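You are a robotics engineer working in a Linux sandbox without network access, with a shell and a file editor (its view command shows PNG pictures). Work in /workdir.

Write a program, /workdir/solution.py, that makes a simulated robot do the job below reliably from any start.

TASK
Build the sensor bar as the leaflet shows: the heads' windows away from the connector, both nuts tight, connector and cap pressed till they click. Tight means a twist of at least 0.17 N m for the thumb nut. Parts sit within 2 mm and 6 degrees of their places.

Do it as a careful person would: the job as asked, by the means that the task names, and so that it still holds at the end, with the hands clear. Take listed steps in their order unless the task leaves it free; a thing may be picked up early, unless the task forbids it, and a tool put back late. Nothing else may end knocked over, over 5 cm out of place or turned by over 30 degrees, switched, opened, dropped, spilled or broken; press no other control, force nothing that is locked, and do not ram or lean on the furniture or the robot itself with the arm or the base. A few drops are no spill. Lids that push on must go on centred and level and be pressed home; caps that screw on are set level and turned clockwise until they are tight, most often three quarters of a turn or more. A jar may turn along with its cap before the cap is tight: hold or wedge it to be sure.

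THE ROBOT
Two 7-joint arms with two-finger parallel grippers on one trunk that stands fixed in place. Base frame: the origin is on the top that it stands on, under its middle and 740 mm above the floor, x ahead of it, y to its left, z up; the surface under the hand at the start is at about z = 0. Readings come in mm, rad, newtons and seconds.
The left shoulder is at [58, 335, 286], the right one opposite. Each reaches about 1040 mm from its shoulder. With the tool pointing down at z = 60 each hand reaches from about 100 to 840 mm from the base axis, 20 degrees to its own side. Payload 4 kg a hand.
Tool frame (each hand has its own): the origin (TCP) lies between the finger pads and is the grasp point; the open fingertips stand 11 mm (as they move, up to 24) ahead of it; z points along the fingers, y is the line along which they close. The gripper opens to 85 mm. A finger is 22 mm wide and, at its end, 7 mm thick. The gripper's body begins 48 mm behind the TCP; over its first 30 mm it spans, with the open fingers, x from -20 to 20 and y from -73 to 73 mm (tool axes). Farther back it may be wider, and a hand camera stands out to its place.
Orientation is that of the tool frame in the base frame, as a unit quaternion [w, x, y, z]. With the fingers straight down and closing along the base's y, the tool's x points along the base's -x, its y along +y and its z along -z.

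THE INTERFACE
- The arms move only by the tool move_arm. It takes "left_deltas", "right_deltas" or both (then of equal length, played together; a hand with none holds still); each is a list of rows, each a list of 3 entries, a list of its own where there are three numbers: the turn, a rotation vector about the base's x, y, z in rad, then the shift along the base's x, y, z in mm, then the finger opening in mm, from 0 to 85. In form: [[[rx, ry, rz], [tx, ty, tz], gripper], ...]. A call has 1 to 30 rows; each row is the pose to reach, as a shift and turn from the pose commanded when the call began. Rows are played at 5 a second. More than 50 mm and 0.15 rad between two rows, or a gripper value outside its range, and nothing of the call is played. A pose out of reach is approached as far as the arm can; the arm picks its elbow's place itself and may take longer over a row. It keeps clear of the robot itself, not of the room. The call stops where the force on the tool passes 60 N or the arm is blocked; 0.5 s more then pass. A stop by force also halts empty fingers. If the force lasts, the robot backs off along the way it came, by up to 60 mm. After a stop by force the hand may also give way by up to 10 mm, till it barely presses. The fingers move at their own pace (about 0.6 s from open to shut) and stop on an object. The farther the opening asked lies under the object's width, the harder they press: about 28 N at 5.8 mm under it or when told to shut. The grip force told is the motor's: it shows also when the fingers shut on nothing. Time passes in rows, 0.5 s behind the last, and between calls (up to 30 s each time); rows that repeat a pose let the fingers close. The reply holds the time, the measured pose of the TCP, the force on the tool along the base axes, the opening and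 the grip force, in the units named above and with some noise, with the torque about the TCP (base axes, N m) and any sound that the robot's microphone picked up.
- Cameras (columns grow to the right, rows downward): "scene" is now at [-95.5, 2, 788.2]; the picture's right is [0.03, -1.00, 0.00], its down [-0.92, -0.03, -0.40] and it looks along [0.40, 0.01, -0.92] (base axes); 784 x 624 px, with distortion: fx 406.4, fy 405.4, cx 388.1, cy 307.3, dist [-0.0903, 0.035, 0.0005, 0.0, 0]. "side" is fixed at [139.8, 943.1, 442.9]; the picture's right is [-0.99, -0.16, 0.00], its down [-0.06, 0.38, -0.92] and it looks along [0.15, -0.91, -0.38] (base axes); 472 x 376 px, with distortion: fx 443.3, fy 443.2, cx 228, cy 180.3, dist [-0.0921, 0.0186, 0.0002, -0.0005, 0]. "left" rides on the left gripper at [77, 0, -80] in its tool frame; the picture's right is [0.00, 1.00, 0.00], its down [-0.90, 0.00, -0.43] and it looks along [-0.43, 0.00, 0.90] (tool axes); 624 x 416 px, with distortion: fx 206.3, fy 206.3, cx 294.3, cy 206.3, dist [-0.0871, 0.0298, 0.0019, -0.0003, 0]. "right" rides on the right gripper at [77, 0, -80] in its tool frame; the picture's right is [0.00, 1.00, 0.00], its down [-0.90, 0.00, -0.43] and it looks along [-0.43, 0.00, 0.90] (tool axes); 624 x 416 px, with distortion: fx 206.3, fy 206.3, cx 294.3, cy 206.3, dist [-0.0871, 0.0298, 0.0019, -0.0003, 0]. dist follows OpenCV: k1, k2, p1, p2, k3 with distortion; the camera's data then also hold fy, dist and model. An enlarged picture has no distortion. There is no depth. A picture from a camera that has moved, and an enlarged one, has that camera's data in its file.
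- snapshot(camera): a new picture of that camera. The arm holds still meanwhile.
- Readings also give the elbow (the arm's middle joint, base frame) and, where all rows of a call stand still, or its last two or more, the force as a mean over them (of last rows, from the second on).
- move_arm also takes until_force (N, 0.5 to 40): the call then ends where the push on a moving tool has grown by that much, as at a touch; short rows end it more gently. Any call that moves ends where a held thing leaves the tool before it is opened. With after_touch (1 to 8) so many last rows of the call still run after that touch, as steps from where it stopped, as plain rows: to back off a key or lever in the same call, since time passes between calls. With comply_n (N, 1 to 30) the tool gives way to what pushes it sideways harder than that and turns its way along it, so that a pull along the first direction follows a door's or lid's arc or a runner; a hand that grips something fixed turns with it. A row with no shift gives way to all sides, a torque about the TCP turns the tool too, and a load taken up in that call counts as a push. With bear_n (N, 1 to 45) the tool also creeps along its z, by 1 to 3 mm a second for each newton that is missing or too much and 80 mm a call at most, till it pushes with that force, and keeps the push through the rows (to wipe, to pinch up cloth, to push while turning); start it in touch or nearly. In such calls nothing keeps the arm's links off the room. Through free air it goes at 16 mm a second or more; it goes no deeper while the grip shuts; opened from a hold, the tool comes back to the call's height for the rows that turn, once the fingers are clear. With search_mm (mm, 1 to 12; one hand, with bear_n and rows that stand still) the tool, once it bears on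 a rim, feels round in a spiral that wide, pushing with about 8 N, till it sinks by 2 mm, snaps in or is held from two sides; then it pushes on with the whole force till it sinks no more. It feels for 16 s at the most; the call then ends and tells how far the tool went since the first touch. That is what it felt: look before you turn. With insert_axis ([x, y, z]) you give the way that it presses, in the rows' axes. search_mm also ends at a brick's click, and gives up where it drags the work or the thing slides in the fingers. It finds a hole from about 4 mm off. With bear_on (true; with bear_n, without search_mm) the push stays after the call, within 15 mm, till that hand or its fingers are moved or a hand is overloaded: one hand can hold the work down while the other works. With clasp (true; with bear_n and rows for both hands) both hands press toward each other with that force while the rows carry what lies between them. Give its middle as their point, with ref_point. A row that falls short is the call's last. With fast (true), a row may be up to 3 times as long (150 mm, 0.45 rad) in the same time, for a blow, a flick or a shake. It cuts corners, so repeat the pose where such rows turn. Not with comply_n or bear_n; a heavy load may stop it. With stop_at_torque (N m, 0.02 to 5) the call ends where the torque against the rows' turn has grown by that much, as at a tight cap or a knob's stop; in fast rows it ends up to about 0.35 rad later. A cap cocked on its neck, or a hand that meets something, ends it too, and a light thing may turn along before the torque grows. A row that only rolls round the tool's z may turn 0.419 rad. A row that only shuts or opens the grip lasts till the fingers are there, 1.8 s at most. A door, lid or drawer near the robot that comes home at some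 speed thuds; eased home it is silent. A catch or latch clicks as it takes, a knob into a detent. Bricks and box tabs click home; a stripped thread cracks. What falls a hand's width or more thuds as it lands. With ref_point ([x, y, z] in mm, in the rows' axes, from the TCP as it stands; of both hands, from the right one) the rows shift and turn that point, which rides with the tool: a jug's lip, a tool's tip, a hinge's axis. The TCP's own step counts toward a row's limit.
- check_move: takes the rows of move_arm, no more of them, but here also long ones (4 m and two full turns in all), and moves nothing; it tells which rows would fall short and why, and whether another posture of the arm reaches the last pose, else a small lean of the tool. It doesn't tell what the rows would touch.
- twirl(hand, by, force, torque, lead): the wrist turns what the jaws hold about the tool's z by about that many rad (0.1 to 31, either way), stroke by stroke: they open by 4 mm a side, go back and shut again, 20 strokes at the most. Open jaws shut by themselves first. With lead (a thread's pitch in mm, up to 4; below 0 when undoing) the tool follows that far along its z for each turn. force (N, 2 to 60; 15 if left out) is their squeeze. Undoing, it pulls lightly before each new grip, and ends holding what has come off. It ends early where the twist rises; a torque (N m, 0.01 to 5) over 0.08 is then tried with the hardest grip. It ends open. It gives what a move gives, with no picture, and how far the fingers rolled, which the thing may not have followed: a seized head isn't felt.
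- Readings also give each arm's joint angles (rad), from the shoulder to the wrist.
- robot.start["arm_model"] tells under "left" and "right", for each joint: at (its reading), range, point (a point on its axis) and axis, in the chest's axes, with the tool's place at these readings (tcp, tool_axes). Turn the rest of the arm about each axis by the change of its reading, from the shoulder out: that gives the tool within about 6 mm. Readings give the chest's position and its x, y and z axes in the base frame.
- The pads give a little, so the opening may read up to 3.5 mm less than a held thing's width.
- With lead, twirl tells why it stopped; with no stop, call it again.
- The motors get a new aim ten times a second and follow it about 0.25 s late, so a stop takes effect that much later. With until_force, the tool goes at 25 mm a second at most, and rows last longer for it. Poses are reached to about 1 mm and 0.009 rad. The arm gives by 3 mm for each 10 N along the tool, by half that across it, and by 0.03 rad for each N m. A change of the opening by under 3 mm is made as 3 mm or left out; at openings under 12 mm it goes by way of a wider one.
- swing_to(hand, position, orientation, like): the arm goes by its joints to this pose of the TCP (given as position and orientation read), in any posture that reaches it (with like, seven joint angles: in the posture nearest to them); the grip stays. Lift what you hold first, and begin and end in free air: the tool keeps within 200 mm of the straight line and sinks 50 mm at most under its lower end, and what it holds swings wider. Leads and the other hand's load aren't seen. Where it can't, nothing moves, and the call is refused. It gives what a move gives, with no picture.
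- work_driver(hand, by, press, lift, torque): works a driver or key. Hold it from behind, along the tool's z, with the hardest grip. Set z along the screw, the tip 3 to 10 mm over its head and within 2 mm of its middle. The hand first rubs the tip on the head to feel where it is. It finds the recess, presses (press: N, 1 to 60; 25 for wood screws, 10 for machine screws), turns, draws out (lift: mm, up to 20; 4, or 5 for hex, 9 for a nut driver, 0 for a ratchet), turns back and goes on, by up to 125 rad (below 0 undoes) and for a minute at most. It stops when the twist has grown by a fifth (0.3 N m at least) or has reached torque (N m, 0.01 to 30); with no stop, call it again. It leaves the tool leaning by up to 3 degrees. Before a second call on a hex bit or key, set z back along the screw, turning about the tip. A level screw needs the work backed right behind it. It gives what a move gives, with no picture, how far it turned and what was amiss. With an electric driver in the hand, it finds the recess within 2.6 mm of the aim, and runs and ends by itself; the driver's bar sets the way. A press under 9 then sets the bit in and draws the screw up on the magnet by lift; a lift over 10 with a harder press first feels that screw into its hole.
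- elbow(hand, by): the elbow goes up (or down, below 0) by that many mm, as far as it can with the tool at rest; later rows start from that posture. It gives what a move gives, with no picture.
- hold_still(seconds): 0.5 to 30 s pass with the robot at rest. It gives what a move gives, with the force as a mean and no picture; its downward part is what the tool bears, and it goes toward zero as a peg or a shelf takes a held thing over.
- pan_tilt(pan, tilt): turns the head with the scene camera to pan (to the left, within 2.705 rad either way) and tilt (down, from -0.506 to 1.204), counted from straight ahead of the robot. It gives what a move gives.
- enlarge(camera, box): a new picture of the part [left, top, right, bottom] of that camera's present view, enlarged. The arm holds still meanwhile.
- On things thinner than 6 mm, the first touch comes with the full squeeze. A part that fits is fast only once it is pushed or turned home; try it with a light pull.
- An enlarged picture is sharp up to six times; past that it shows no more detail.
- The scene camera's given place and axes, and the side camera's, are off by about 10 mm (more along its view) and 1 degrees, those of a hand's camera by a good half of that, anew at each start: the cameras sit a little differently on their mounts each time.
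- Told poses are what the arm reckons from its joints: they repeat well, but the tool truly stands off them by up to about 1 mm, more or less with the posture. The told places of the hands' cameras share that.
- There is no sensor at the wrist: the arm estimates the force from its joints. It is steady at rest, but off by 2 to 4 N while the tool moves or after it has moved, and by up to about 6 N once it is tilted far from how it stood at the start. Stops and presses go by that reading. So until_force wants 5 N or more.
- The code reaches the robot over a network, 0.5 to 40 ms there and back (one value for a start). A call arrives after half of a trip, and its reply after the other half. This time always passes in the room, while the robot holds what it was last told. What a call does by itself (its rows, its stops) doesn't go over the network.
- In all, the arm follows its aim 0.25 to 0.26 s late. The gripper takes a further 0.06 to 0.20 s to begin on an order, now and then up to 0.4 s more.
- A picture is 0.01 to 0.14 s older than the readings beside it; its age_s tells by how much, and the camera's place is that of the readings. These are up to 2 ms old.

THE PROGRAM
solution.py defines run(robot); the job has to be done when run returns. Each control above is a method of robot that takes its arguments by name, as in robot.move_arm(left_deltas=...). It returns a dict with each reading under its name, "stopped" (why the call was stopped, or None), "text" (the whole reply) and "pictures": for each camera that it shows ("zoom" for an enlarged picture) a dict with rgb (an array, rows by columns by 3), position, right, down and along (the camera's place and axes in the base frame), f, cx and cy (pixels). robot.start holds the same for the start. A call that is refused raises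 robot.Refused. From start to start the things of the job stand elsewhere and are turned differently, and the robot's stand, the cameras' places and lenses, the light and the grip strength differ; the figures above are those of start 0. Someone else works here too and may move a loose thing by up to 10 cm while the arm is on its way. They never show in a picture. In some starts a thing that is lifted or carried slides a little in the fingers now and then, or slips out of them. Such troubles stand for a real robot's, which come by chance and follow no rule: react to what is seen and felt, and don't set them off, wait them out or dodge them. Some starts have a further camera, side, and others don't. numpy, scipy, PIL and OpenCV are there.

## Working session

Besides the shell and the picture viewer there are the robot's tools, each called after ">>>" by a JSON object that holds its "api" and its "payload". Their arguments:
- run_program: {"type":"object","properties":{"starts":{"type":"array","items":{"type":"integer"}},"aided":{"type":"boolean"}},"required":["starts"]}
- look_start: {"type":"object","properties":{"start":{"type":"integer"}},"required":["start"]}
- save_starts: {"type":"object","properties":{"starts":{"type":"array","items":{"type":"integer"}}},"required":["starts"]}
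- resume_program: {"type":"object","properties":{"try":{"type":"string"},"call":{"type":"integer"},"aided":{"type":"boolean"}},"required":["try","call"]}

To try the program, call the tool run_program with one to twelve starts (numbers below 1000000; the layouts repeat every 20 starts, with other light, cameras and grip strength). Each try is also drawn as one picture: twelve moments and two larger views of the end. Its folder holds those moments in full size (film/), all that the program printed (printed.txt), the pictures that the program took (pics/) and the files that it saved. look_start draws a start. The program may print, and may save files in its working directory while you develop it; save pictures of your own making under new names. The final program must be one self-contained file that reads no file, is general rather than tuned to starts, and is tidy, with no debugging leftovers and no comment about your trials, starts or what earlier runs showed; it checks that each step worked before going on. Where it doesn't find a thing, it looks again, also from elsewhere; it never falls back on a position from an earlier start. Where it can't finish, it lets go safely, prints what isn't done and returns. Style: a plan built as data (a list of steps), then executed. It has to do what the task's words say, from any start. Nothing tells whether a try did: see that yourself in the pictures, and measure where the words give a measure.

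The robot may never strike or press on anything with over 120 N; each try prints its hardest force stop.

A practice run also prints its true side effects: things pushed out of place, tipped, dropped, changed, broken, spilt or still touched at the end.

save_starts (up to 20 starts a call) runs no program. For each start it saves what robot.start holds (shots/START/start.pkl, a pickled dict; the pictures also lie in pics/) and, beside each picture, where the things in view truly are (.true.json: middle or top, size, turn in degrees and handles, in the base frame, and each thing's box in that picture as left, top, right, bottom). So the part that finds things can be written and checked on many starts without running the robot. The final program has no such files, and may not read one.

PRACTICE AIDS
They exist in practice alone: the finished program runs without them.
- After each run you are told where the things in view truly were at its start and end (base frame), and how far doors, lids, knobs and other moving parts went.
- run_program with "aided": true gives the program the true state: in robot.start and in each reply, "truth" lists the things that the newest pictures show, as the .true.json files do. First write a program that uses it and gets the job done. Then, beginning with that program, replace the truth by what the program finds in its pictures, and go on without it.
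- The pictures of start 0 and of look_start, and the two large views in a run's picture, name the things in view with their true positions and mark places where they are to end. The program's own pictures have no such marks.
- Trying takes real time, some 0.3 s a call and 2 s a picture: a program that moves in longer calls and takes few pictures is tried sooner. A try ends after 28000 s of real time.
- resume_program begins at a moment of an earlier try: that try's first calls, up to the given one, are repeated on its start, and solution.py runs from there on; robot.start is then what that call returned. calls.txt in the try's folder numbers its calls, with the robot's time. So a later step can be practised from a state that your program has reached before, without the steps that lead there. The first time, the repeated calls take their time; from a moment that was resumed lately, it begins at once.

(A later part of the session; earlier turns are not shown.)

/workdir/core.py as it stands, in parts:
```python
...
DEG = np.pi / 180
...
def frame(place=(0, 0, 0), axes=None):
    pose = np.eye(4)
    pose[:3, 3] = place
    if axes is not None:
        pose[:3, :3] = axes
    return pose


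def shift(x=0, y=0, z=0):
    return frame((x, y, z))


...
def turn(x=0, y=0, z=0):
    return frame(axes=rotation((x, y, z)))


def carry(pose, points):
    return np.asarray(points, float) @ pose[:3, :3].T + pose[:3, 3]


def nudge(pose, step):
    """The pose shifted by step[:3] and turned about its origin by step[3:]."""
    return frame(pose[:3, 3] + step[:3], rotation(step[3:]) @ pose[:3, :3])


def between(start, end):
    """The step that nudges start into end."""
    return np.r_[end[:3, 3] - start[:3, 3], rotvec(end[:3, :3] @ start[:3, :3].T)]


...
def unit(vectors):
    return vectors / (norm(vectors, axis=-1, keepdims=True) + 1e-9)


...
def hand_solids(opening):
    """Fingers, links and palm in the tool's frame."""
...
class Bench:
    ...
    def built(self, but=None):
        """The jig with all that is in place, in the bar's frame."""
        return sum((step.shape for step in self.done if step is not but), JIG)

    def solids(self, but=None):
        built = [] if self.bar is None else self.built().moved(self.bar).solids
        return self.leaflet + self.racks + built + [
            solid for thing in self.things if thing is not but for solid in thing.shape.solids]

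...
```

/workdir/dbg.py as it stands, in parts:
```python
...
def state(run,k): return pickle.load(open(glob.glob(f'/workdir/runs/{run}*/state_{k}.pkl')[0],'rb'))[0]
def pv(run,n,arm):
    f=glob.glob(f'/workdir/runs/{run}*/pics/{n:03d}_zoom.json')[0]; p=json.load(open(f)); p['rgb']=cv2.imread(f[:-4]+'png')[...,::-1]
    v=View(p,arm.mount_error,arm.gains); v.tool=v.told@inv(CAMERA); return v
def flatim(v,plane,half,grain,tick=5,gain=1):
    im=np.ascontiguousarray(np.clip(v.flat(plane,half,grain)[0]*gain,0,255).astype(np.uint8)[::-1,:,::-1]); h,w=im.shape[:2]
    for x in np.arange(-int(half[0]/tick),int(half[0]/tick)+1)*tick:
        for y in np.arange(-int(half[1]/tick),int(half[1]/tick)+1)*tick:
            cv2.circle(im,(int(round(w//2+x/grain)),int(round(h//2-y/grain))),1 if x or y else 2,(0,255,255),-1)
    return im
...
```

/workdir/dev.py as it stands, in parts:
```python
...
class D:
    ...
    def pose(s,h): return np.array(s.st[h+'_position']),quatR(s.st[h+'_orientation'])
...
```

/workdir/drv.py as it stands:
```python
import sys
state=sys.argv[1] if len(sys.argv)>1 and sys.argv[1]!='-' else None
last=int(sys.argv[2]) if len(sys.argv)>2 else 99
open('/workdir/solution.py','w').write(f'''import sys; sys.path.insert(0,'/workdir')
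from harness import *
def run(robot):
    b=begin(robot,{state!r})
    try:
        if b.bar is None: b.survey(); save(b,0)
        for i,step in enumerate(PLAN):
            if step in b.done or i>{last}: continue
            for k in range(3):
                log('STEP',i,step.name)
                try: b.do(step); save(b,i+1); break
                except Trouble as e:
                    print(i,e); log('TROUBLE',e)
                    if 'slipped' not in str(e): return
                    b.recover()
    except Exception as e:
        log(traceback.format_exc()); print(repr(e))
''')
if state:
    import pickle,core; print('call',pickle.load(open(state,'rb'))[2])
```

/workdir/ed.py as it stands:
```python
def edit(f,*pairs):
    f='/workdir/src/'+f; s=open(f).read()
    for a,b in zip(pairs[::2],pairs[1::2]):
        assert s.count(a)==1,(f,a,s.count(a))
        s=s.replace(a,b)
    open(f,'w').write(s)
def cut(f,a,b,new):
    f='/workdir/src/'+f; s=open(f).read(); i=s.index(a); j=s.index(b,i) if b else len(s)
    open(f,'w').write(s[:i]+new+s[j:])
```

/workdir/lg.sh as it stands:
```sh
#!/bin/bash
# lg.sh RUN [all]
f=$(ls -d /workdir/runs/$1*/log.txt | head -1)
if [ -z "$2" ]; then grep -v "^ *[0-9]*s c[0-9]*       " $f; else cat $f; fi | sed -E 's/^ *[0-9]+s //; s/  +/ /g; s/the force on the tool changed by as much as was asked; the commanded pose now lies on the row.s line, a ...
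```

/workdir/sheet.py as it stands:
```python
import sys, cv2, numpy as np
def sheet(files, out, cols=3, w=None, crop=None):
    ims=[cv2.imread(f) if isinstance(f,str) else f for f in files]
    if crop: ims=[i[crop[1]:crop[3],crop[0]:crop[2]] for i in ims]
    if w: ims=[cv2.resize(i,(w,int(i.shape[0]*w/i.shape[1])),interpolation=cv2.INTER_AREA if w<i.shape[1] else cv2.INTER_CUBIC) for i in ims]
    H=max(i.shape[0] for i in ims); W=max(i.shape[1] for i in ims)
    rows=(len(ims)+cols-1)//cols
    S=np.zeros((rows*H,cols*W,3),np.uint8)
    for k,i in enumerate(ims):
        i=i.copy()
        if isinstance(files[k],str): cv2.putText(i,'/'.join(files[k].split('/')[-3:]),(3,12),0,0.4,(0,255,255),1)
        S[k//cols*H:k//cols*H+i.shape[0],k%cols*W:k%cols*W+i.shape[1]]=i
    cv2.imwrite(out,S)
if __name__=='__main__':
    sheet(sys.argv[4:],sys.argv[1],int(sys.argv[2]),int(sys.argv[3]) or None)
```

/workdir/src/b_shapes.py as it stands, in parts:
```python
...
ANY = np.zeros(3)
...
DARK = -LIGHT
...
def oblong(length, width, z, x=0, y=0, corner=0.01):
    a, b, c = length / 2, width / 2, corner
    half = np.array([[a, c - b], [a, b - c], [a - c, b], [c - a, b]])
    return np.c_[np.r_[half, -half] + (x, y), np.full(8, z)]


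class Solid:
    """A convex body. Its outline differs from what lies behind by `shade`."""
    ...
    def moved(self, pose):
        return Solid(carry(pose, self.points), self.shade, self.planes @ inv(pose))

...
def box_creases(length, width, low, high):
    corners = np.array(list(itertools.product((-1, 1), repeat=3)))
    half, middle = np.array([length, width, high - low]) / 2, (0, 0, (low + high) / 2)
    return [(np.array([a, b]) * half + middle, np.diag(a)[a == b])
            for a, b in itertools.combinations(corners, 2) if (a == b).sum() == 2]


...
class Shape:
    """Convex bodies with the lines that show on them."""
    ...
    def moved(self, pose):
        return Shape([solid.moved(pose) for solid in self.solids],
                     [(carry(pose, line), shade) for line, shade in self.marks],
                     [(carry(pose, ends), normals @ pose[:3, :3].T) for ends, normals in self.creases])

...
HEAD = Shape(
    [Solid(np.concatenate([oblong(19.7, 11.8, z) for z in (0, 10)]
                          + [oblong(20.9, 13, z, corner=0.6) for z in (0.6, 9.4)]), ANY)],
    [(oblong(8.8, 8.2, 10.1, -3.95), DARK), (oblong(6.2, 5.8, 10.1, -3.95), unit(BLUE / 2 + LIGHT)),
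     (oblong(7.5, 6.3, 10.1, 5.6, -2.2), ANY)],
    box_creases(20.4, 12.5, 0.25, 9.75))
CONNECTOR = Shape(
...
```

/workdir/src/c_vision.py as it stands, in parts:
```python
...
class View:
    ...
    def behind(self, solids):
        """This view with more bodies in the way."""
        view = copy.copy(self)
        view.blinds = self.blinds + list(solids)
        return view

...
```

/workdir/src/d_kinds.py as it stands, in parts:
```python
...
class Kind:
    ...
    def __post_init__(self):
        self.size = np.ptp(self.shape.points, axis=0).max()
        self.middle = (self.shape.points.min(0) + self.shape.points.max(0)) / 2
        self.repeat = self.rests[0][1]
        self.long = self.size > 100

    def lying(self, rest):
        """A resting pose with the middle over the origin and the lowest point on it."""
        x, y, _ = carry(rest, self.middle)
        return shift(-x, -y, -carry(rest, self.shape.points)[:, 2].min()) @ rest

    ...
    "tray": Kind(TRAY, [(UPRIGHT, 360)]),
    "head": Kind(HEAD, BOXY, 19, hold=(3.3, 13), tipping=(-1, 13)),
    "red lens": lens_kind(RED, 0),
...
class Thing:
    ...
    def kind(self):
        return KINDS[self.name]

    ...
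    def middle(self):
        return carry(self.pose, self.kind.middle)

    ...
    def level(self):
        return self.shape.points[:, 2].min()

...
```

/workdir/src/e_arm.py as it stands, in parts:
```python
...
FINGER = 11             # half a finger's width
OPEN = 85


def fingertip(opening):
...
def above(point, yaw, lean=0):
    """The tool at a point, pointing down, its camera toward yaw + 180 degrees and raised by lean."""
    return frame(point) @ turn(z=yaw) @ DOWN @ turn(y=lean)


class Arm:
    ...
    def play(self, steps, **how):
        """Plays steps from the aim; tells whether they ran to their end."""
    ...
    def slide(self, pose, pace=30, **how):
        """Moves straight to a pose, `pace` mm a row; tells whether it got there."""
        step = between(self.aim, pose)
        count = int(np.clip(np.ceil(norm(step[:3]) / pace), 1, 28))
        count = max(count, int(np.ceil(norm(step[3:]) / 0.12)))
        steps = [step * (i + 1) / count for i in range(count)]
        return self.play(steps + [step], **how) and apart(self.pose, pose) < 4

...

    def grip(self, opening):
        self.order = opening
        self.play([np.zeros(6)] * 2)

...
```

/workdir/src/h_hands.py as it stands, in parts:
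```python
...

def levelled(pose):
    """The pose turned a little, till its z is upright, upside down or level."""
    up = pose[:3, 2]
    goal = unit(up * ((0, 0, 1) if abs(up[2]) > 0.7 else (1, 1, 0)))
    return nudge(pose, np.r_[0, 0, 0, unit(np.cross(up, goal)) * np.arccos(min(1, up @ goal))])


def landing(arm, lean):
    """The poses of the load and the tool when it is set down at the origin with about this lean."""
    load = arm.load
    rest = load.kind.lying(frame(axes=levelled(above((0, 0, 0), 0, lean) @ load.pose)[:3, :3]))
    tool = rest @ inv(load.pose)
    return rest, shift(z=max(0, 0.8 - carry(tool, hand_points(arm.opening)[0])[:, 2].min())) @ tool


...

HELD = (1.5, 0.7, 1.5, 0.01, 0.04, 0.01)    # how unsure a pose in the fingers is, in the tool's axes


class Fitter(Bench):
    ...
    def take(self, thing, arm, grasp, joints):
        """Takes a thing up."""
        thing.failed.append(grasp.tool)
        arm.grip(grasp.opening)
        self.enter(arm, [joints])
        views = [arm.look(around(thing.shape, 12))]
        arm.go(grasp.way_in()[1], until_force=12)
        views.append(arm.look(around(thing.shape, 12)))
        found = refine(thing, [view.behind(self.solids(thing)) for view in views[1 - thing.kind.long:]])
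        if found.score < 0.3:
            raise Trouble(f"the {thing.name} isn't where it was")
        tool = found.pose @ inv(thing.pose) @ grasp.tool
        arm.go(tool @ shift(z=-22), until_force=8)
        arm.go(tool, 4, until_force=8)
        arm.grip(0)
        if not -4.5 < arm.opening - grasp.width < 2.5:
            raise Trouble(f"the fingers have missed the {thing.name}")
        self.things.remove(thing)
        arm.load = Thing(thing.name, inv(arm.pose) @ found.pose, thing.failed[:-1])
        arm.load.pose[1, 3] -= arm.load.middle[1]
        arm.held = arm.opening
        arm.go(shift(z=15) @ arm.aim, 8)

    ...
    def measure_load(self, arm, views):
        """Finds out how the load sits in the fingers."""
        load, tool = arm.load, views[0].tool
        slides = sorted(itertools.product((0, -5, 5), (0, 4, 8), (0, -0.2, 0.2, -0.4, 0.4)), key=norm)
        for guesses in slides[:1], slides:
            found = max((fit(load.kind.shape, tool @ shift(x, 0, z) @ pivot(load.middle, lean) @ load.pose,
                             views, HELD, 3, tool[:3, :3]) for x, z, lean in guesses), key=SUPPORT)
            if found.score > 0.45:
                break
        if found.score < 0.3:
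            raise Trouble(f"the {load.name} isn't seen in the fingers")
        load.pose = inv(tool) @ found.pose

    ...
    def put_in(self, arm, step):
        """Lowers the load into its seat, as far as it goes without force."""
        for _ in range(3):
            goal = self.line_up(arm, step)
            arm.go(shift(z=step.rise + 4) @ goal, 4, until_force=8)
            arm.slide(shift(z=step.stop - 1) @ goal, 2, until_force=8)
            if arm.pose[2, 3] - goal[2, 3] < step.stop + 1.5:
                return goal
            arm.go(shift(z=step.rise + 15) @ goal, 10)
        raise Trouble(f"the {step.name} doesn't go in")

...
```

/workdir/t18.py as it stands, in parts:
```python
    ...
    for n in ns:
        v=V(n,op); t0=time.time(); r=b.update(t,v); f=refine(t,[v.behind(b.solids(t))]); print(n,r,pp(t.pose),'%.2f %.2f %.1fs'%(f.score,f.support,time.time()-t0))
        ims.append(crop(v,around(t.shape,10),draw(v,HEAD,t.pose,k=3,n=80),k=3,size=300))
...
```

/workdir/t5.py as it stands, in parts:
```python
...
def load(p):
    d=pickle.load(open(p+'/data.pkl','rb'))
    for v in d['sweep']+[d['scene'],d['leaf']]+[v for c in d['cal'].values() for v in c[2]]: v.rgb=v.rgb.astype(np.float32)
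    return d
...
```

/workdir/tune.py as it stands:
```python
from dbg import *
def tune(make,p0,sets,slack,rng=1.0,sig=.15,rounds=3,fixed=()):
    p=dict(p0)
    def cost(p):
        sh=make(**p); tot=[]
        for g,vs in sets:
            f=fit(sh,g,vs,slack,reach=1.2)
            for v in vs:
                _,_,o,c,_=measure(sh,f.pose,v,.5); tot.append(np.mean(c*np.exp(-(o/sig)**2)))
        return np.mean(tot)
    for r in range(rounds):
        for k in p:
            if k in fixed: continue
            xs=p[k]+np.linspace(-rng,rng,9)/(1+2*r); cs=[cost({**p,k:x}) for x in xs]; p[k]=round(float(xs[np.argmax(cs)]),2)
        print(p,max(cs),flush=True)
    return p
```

View /workdir/v/a.jpg

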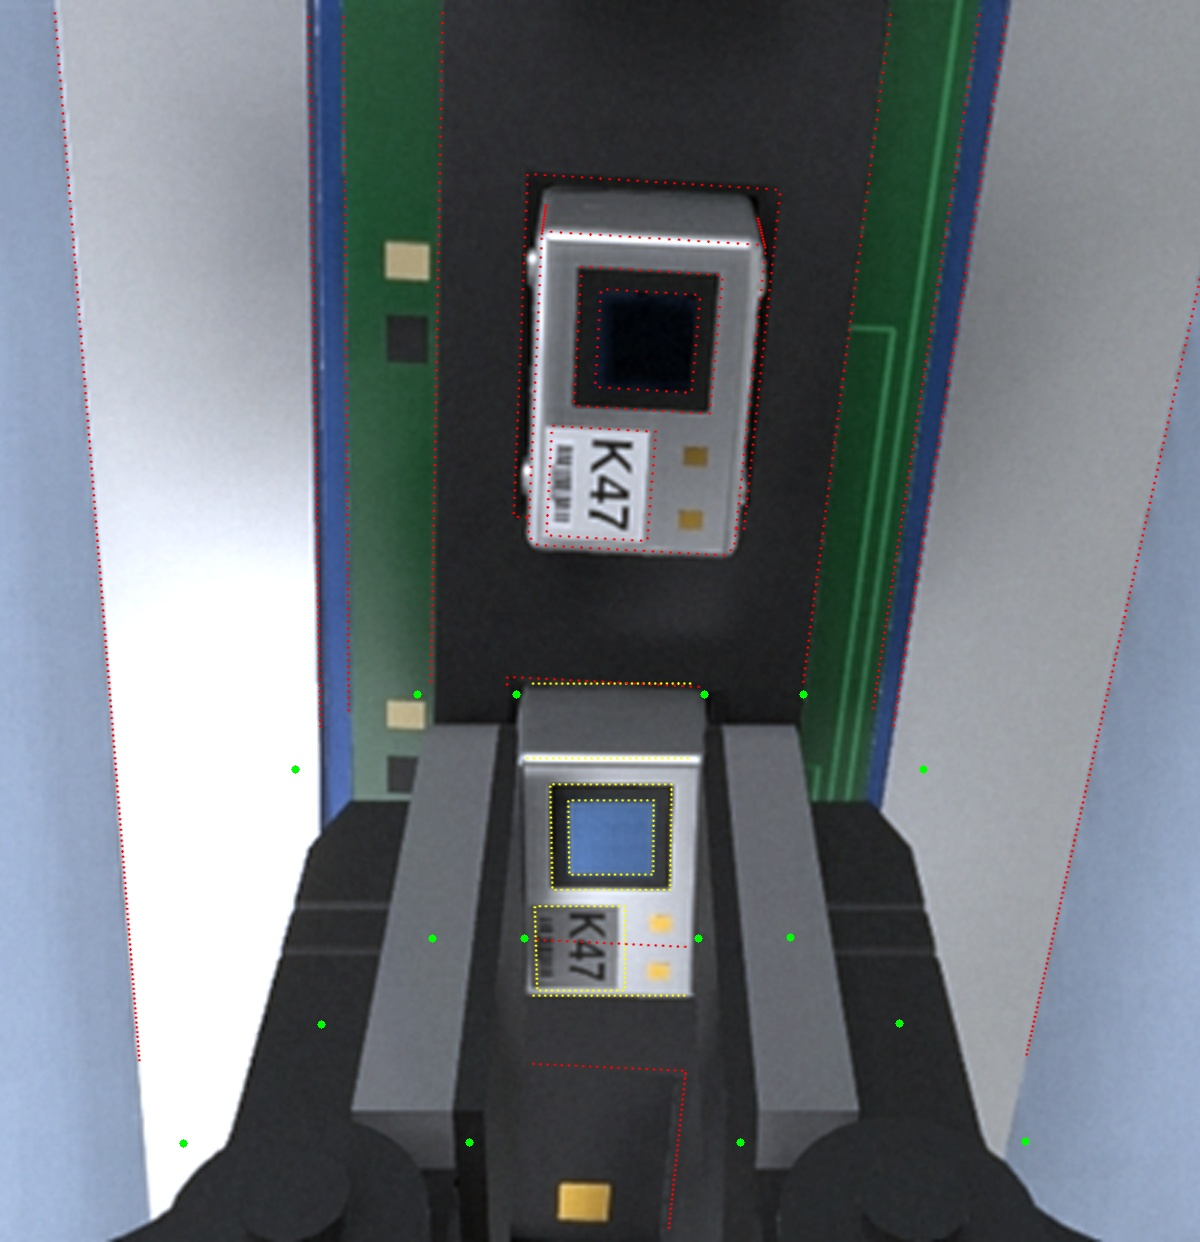

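```bash
cd /workdir && export OMP_NUM_THREADS=1 OPENBLAS_NUM_THREADS=1 && cat > t20.py <<'E'
from tune import *
b=state('016',3); arm=b.arms[0]
def V(r,n,op): v=pv(r,n,arm); return v.behind([s.moved(v.tool) for s in hand_solids(op)])
def make(l,w,h,c,fl,fw,fx,gl,gw,mz,ll,lw,lx,ly,cl,cw,cz):
    body=Solid(np.r_[oblong(l,w,c,corner=c),oblong(l,w,h-c,corner=c),oblong(l-2*c,w-2*c,0),oblong(l-2*c,w-2*c,h)],ANY)
    return Shape([body],[(oblong(fl,fw,h+mz,fx),DARK),(oblong(gl,gw,h+mz,fx),unit(BLUE/2+LIGHT)),(oblong(ll,lw,h+mz,lx,ly),ANY)],box_creases(l-cl,w-cl,cl/2,h-cl/2))
sets=[]
for r,n,z in (('015',134,28.7),('015',136,28.7),('016',136,27.3),('016',166,28.0),('016',168,28.0),('017',220,27.3),('017',222,27.3)):
    v=V(r,n,13.3); sets.append((v.tool@DOWN@shift(.3,0,-z),[v]))
bl=b.built().moved(arm.bar).solids[:6]
sets+=[(arm.bar@shift(-50,0,26),[V('015',144,23).behind(bl)]),(arm.bar@shift(-14,0,26),[V('016',176,23).behind(bl)]),(shift(119.7,-117)@turn(z=-120*DEG),[V('017',205,23)]),(shift(119.8,-117)@turn(z=-121*DEG),[V('017',211,23)])]
p0=dict(l=21,w=13,h=10,c=.6,fl=8.8,fw=8.2,fx=-3.95,gl=6.2,gw=5.8,mz=.1,ll=7.5,lw=6.3,lx=5.6,ly=-2.4,cl=.5,cw=0,cz=0)
S=(2,2,.02,.002,.002,.01)
sets=[(fit(make(**p0),g,vs,(2,2,.02,.002,.002,.03),2).pose if i>6 else g,vs) for i,(g,vs) in enumerate(sets)]
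def rep(p):
  sh=make(**p)
  for g,vs in sets:
    f0=fit(sh,g,vs,S,2)
    f=fit(sh,f0.pose,vs,(2,2,2,.04,.002,.01),2); d=between(g,f.pose); print('%.2f %.2f'%(f0.score,f.score),between(g,f0.pose)[:3],d[:3],d[3:]/DEG)
rep(p0)
p=tune(make,p0,sets,S,rng=.3,rounds=2,fixed=('cw','cz','l','w'),sig=.12); rep(p)
E
python3 t20.py
```

```text
0.98 0.98 [-0.05 -0.79  0.  ] [-0.06  0.01  0.94] [ 0.05  0.01 -0.9 ]
0.98 0.98 [-0.06 -0.78  0.  ] [-0.06 -0.14  0.8 ] [-0.4   0.01 -0.99]
0.98 0.99 [-0.04  0.38  0.  ] [-0.04  0.95  0.69] [ 0.    0.02 -0.84]
0.99 0.99 [-0.07  0.39  0.  ] [-0.08  0.76  0.38] [ 0.84 -0.01 -0.7 ]
0.98 0.98 [-0.07  0.38  0.  ] [-0.07  0.83  0.51] [ 0.51  0.   -0.7 ]
0.99 0.99 [-0.04  0.02  0.  ] [-0.04  0.68  0.86] [-0.48 -0.   -0.98]
0.99 0.99 [-0.05  0.03  0.  ] [-0.07  0.8   0.89] [ 0.1   0.   -1.02]
0.94 0.94 [-0.    0.01 -0.  ] [-0.    0.39  0.58] [0.87 0.01 0.01]
0.95 0.94 [-0.  0.  0.] [-0.01  0.34  0.57] [0.58 0.02 0.03]
0.89 0.89 [-0. -0.  0.] [0.24 0.12 0.67] [-0.99 -0.03 -0.15]
0.85 0.84 [0. 0. 0.] [0.03 0.22 0.18] [ 0.88 -0.01 -0.03]
{'l': 21, 'w': 13, 'h': 10.15, 'c': 0.52, 'fl': 8.73, 'fw': 8.27, 'fx': -4.03, 'gl': 6.28, 'gw': 5.8, 'mz': -0.2, 'll': 7.2, 'lw': 6.0, 'lx': 5.3, 'ly': -2.7, 'cl': 0.8, 'cw': 0, 'cz': 0} 0.7674204868667398
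{'l': 21, 'w': 13, 'h': 10.15, 'c': 0.52, 'fl': 8.63, 'fw': 8.17, 'fx': -4.13, 'gl': 6.18, 'gw': 5.7, 'mz': -0.3, 'll': 7.1, 'lw': 5.9, 'lx': 5.2, 'ly': -2.8, 'cl': 0.78, 'cw': 0, 'cz': 0} 0.7674204868667398
0.97 0.97 [-0.15 -0.65  0.  ] [-0.15 -0.62  0.05] [-0.11 -0.05 -0.69]
0.95 0.95 [ 0.04 -0.65  0.  ] [ 0.04 -0.63  0.04] [-0.09 -0.03 -0.67]
0.97 0.97 [ 0.19  0.49 -0.  ] [ 0.19  0.4  -0.13] [ 0.13 -0.04 -0.35]
0.81 0.81 [ 2.37  0.39 -0.  ] [ 2.37  0.45 -0.16] [ 1.47 -0.06  0.38]
0.97 0.97 [ 0.52  0.45 -0.01] [ 0.4   0.29 -0.26] [ 0.45 -0.01 -0.44]
0.99 0.99 [-0.22  0.1   0.01] [-0.22  0.26  0.23] [-0.37 -0.03 -0.29]
0.97 0.97 [-0.25  0.17  0.  ] [-0.26  0.22  0.07] [-0.04 -0.05 -0.78]
0.92 0.92 [0.02 0.19 0.  ] [0.02 0.29 0.2 ] [0.02 0.01 0.13]
0.93 0.93 [0.01 0.16 0.  ] [0.01 0.34 0.3 ] [0.37 0.02 0.16]
0.79 0.82 [ 0.09 -0.09 -0.  ] [-0.74 -0.92 -2.13] [-0.47  0.08  0.23]
0.69 0.73 [-0.22  0.24 -0.  ] [-0.8  -0.98 -2.16] [-2.16 -0.06  0.07]
```

```bash
cd /workdir && python3 - <<'E'
from ed import *
edit('b_shapes.py','oblong(19.7, 11.8, z)','oblong(19.9, 11.9, z)','oblong(20.9, 13, z, corner=0.6) for z in (0.6, 9.4)','oblong(21, 13, z, corner=0.55) for z in (0.55, 9.45)',
 '(oblong(8.8, 8.2, 10.1, -3.95), DARK), (oblong(6.2, 5.8, 10.1, -3.95)','(oblong(8.85, 8.25, 10.1, -4), DARK), (oblong(6.25, 5.8, 10.1, -4)','5.6, -2.2), ANY','5.55, -2.45), ANY','box_creases(20.4, 12.5, 0.25, 9.75)','box_creases(20.5, 12.5, 0.25, 9.8)')
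edit('d_kinds.py','hold=(3.3, 13)','hold=(4.5, 13)')
edit('e_arm.py','''    def grip(self, opening):''','''    def bear(self, force, **how):
        """Presses along the fingers with this force, then eases off; gives what the robot told."""
        self.play([np.zeros(6)] * 2, bear_n=force, **how)
        told = self.text
        self.aim = self.pose @ shift(z=GIVE * force)
        self.slide(self.pose)
        return told

    def grip(self, opening):''','''OPEN = 85
''','''OPEN = 85
GIVE = 0.3              # how far the arm gives for each newton along the fingers
''')
edit('h_hands.py','''def levelled(pose):
    """The pose turned a little, till its z is upright, upside down or level."""
    up = pose[:3, 2]
    goal = unit(up * ((0, 0, 1) if abs(up[2]) > 0.7 else (1, 1, 0)))
    return nudge(pose, np.r_[0, 0, 0, unit(np.cross(up, goal)) * np.arccos(min(1, up @ goal))])
''','''def squared(thing, axis):
    """A thing's pose, turned about its middle till it lies flush against a plane across this axis."""
    normal = thing.pose[axis, :3]
    flat = thing.kind.repeat or abs(normal[2]) > 0.7
    face = thing.pose[:3, :3] @ unit(normal * (abs(normal) == abs(normal).max() if flat else (1, 1, 0)))
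    spin = unit(np.cross(face, np.eye(3)[axis])) * np.arccos(min(1, face[axis]))
    return nudge(frame(thing.middle), np.r_[0, 0, 0, spin]) @ frame(-thing.middle) @ thing.pose
''','''    rest = load.kind.lying(frame(axes=levelled(above((0, 0, 0), 0, lean) @ load.pose)[:3, :3]))
''','''    rest = squared(replace(load, pose=above((0, 0, 0), 0, lean) @ load.pose), 2)
    rest = load.kind.lying(frame(axes=rest[:3, :3]))
''','''HELD = (1.5, 0.7, 1.5, 0.01, 0.04, 0.01)    # how unsure a pose in the fingers is, in the tool's axes
''','''# How unsure the pose of a small and of a long thing in the fingers is, in the tool's axes.
HELD = (0.8, 0.3, 0.8, 0, 0.03, 0), (1.5, 0.7, 1.5, 0.01, 0.04, 0.01)
''','''        arm.load.pose[1, 3] -= arm.load.middle[1]
''','''        arm.load.pose = shift(y=-arm.load.middle[1]) @ squared(arm.load, 1)
''','views, HELD, 3, tool','views, HELD[load.kind.long], 3, tool',
'''            if arm.pose[2, 3] - goal[2, 3] < step.stop + 1.5:
                return goal
''','''            if arm.pose[2, 3] - goal[2, 3] > step.stop + 1.5:
                arm.bear(10, search_mm=2)
            if arm.pose[2, 3] - goal[2, 3] < step.stop + 1.5:
                return goal
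''')
edit('d_kinds.py','self.long = self.size > 100','self.long = bool(self.size > 100)')
E
./build.sh; python3 drv.py /workdir/runs/016_start1/state_3.pkl
```

```text
call 148
```

>>> {"api": "resume_program", "payload": {"try": "016_start1", "call": 148}}

```text
start 1: the program ran to its end; ended at 520 s after 123 calls; force stops 0; side effects: sb nut1 is still touched; picture: runs/019_start1/film.png
truly, at the start (base frame, mm): circuit board middle [317.0, 358.0, 17.0], turned -110.0 degrees; light baffle middle [507.0, 415.0, 12.0], turned -166.0 degrees; cover plate middle [243.0, 389.0, 16.0], turned -110.0 degrees; sensor head middle [180.0, -170.0, 24.0], turned -98.0 degrees; red lens middle [397.0, -53.0, 8.0], turned -117.0 degrees; sensor head middle [173.0, -219.0, 24.0], turned -98.0 degrees; green lens middle [169.0, -77.0, 8.0], turned 89.0 degrees; sensor head middle [165.0, -269.0, 24.0], turned -98.0 degrees; yellow lens middle [469.0, -350.0, 8.0], turned -18.0 degrees; sensor head middle [158.0, -318.0, 24.0], turned -98.0 degrees; purple lens middle [328.0, -436.0, 8.0], turned -130.0 degrees; thumb nut middle [213.0, 92.0, 7.0], turned -139.0 degrees; thumb nut middle [435.0, 57.0, 7.0], turned 10.0 degrees; round connector middle [415.0, -1.0, 10.0], turned -125.0 degrees; connector cap middle [447.0, -240.0, 7.0], turned -8.0 degrees; leaflet middle [598.0, -63.0, 133.0], turned -98.0 degrees
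truly, at the end (base frame, mm): circuit board middle [315.0, 50.0, 24.0], turned -90.0 degrees; light baffle middle [507.0, 415.0, 12.0], turned -166.0 degrees; cover plate middle [243.0, 389.0, 16.0], turned -110.0 degrees; sensor head middle [315.0, 78.0, 31.0], turned -89.0 degrees; red lens middle [397.0, -53.0, 8.0], turned -117.0 degrees; sensor head middle [315.0, 114.0, 31.0], turned -90.0 degrees; green lens middle [169.0, -77.0, 8.0], turned 89.0 degrees; sensor head middle [315.0, 42.0, 31.0], turned -90.0 degrees; yellow lens middle [469.0, -350.0, 8.0], turned -18.0 degrees; sensor head middle [315.0, 6.0, 31.0], turned -90.0 degrees; purple lens middle [328.0, -436.0, 8.0], turned -130.0 degrees; thumb nut middle [213.0, 92.0, 7.0], turned -139.0 degrees; thumb nut middle [436.0, 60.0, 8.0], turned 9.0 degrees; round connector middle [415.0, -1.0, 10.0], turned -125.0 degrees; connector cap middle [447.0, -240.0, 7.0], turned -8.0 degrees; bar base middle [315.0, 50.0, 34.0], turned -90.0 degrees
5 the left hand stopped short: stopped in row 2 (left hand): the force on the tool changed by as much as was asked; the commanded pose now lies on the row's line, as far along as the tool got
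```

```bash
cd /workdir && ./lg.sh 019 | grep -v "update\|fit" ; ./lg.sh 019 all | tail -22; R=runs/019_start1; ls $R/pics | grep png | tail -5 | tr '\n' ' '; python3 sheet.py v/a.jpg 3 540 $(ls $R/fit* | tail -4) $(ls $R/pics/*png | tail -4) $(ls $R/film/* | tail -1)
```

```text
c148 STEP 3 head
c160 take head left [ 167.97 -259.58 49.93] yaw 81.7 tilt 165.0 w 13.0 op 23.0 cost -4.7
c164 measure_load [ 1.14 0.06 -32.35] yaw -0.0 tilt 17.1
c181 take head left [ 118.91 -116.63 28.96] yaw 59.6 tilt 180.0 w 13.0 op 23.0 cost -8.6
c186 measure_load [ -0.1 0.03 -28.92] yaw 0.0 tilt 0.3
c189 measure_load [ -0.31 -0.01 -28.56] yaw 0.0 tilt 0.1
c192 put_in head over goal [-0.26 -0.3 0.58]
c197 == saved 4
c197 STEP 4 head
c218 take head left [ 162.37 -300.84 50.19] yaw 81.5 tilt 150.0 w 13.0 op 23.0 cost -1.7
c226 measure_load [ 0.05 -0.09 -36.28] yaw -0.0 tilt 30.0
c243 take head left [448.86 182.25 26.88] yaw 90.2 tilt 177.6 w 13.0 op 23.0 cost -5.4
c247 measure_load [ -0.72 0.07 -27.23] yaw 0.0 tilt 0.9
c250 measure_load [ -1.43 0.03 -26.68] yaw 0.0 tilt 0.4
c253 measure_load [ -1.45 0.05 -26.68] yaw 0.0 tilt 0.6
c256 put_in head over goal [0.07 0.1 0.4 ]
c261 == saved 5
c261 STEP 5 connector
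c271 !! take the left hand stopped short: stopped in row 2 (left hand): TOUCH
c271 TROUBLE the left hand stopped short: stopped in row 2 (left hand): TOUCH
c258 move_arm left [315.8 6.4 82.4] F [ 0.3 -0.5 2.3] op 23.2 t 491.3 
c259 move_arm left [316.1 5.8 141.9] F [0.1 1.6 1.5] op 23.2 t 492.5 
c261 fit 29 measure_bar score 0.75 sup 1.52 [ 0.03 -0.16 0.2 ] [0.08 0.1 0.06]
c261 fit 30 sits score 0.73 sup 1.75 [ 0.15 -0.04 0.36] [ 0.4 -0.21 -0. ]
c261 == saved 5
c261 STEP 5 connector
c262 swing_to left [414.2 26.8 111. ] F [-1.6 1.1 1.6] op 23.2 t 494.4 
c263 update nut True [436.14 57.63 0. ] yaw -1.7 tilt 0.0
c263 update red lens True [397.31 -54.5 0. ] yaw -1.0 tilt 0.0
c263 update connector True [424.07 10.27 9.5 ] yaw -37.1 tilt 90.0
c264 update connector True [407.5 -12.1 9.5] yaw 144.7 tilt 90.0
c264 fit 31 refine score 0.28 sup 0.27 [-0.01 -0.02 0.05] [-0.01 0.01 -0.04]
c264 fit 32 refine score 0.27 sup 0.27 [-0.21 -1.53 -2.13] [ 0.56 4.26 -0.77]
c265 move_arm left [413.7 26.7 111.3] F [-1.8 1. 1.3] op 23.2 t 499.3 
c266 swing_to left [399.7 51.1 84.1] F [0.8 2.4 1. ] op 23.2 t 507.1 
c267 swing_to left [447.5 44.5 113.9] F [-3. 0.9 2.4] op 23.2 t 514.6 
c269 move_arm left {'until_force': 12} [447.8 45.3 44.5] F [-2.4 1.2 3. ] op 23.2 t 518.3 
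c270 fit 33 refine score 0.23 sup 0.22 [ 0.16 0.87 -0.21] [ 0.01 -0.01 -0.2 ]
c270 fit 34 refine score 0.31 sup 0.31 [ -7.39 -10.62 -18.55] [-11.02 6.81 -0.03]
c271 move_arm left {'until_force': 8} [441.8 36.7 23.3] F [-1.6 0.3 4.5] op 23.2 t 520.3 stopped in row 2 (left hand): TOUCH stopped in row 2 (left hand): TOUCH
c271 !! take the left hand stopped short: stopped in row 2 (left hand): TOUCH
c271 TROUBLE the left hand stopped short: stopped in row 2 (left hand): TOUCH
300_zoom.png 302_zoom.png 303_zoom.png 308_zoom.png 310_zoom.png 
```

View /workdir/v/a.jpg

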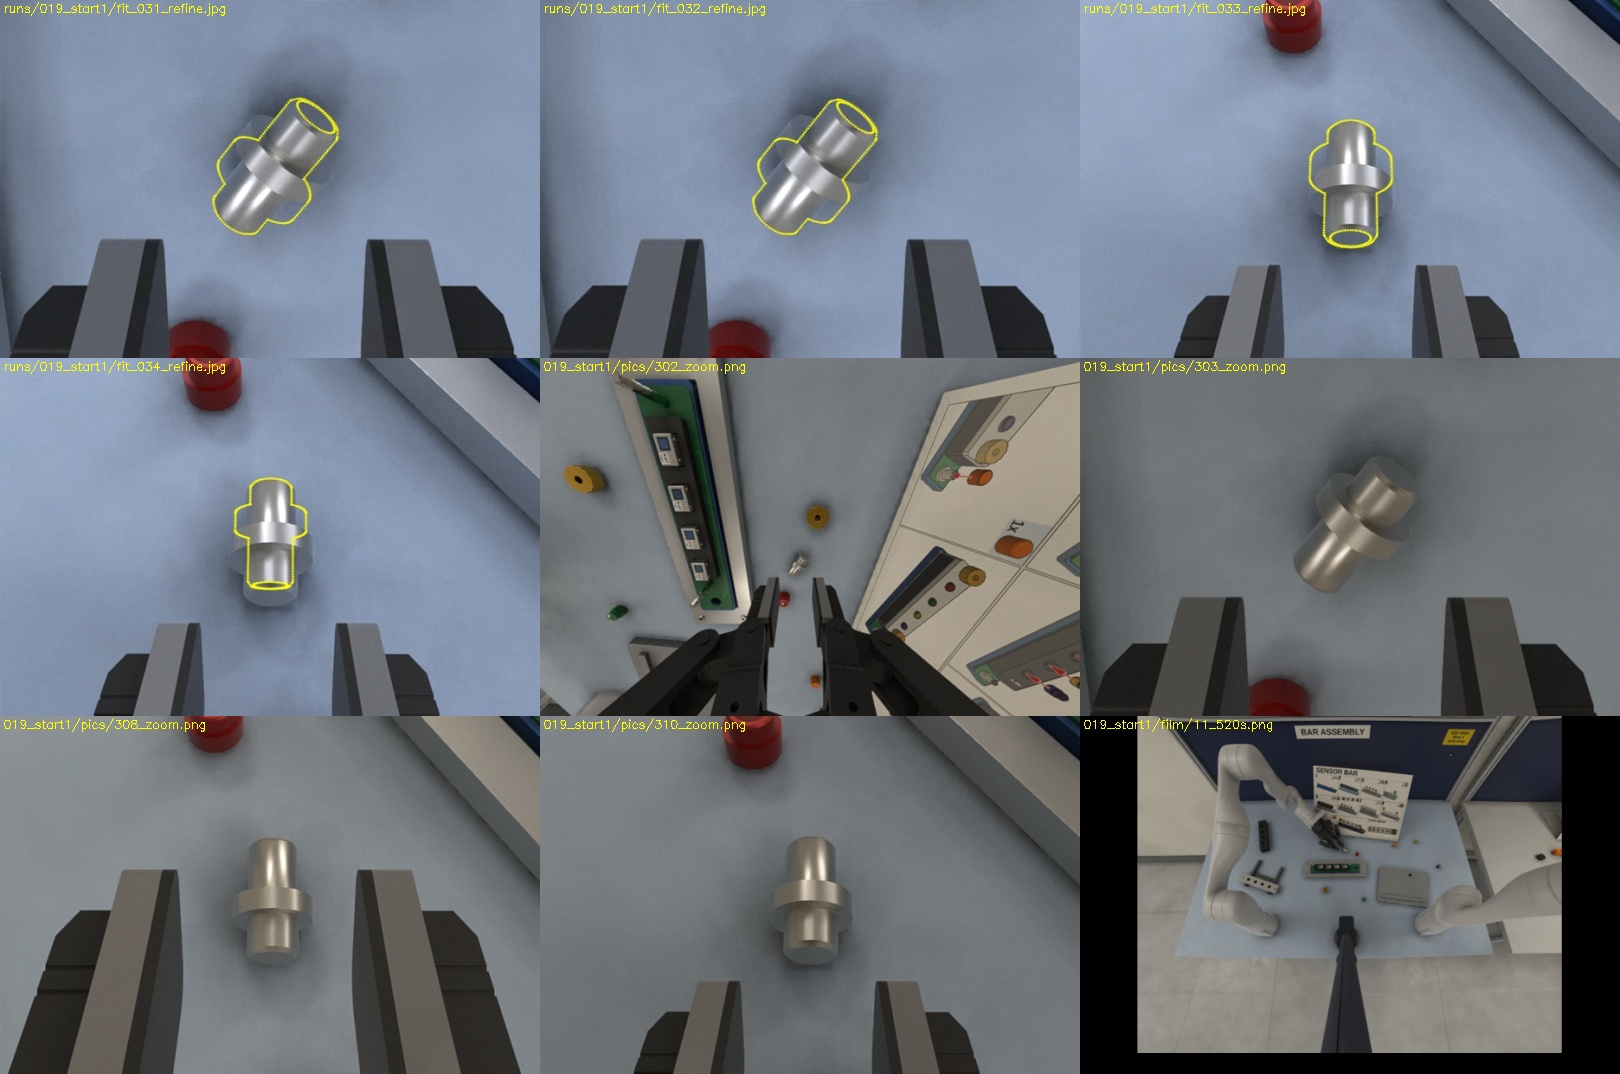

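```bash
cd /workdir && export OMP_NUM_THREADS=1 OPENBLAS_NUM_THREADS=1 && cat > t21.py <<'E'
from dbg import *
b=state('019',5); arm=b.arms[0]
P=shift(415.6,-1,10)@turn(z=-125*DEG)
ims=[]
for n in (303,310):
    v=pv('019',n,arm); im=flatim(v,P,(22,15),.04,tick=2,gain=1.2); ims.append(im); print(carry(inv(P),v.pose[:3,3]))
cv2.imwrite('v/a.jpg',np.vstack(ims))
E
python3 t21.py; grep -A12 '"round connector"' shots/1/pics/*scene*.true.json | tr -d ' \n' | cut -c1-400
```

```text
[-84.04 -60.36 176.92]
[-74.76  -0.74 140.01]
{"time_s":0.0,"things":[{"name":"circuitboard","centre":[317.0,358.0,17.0],"size":[214.0,40.0,10.0],"yaw":-110.0,"tilt":0,"foot_top_z":[12.0,22.0],"box":[198,260,280,297]},{"name":"lightbaffle","centre":[507.0,415.0,12.0],"size":[184.0,40.0,24.0],"yaw":-166.0,"tilt":0,"foot_top_z":[0.0,24.0],"box":[214,186,240,248]},{"name":"coverplate","centre":[243.0,389.0,16.0],"size":[184.0,40.0,8.0],"yaw":-11
```

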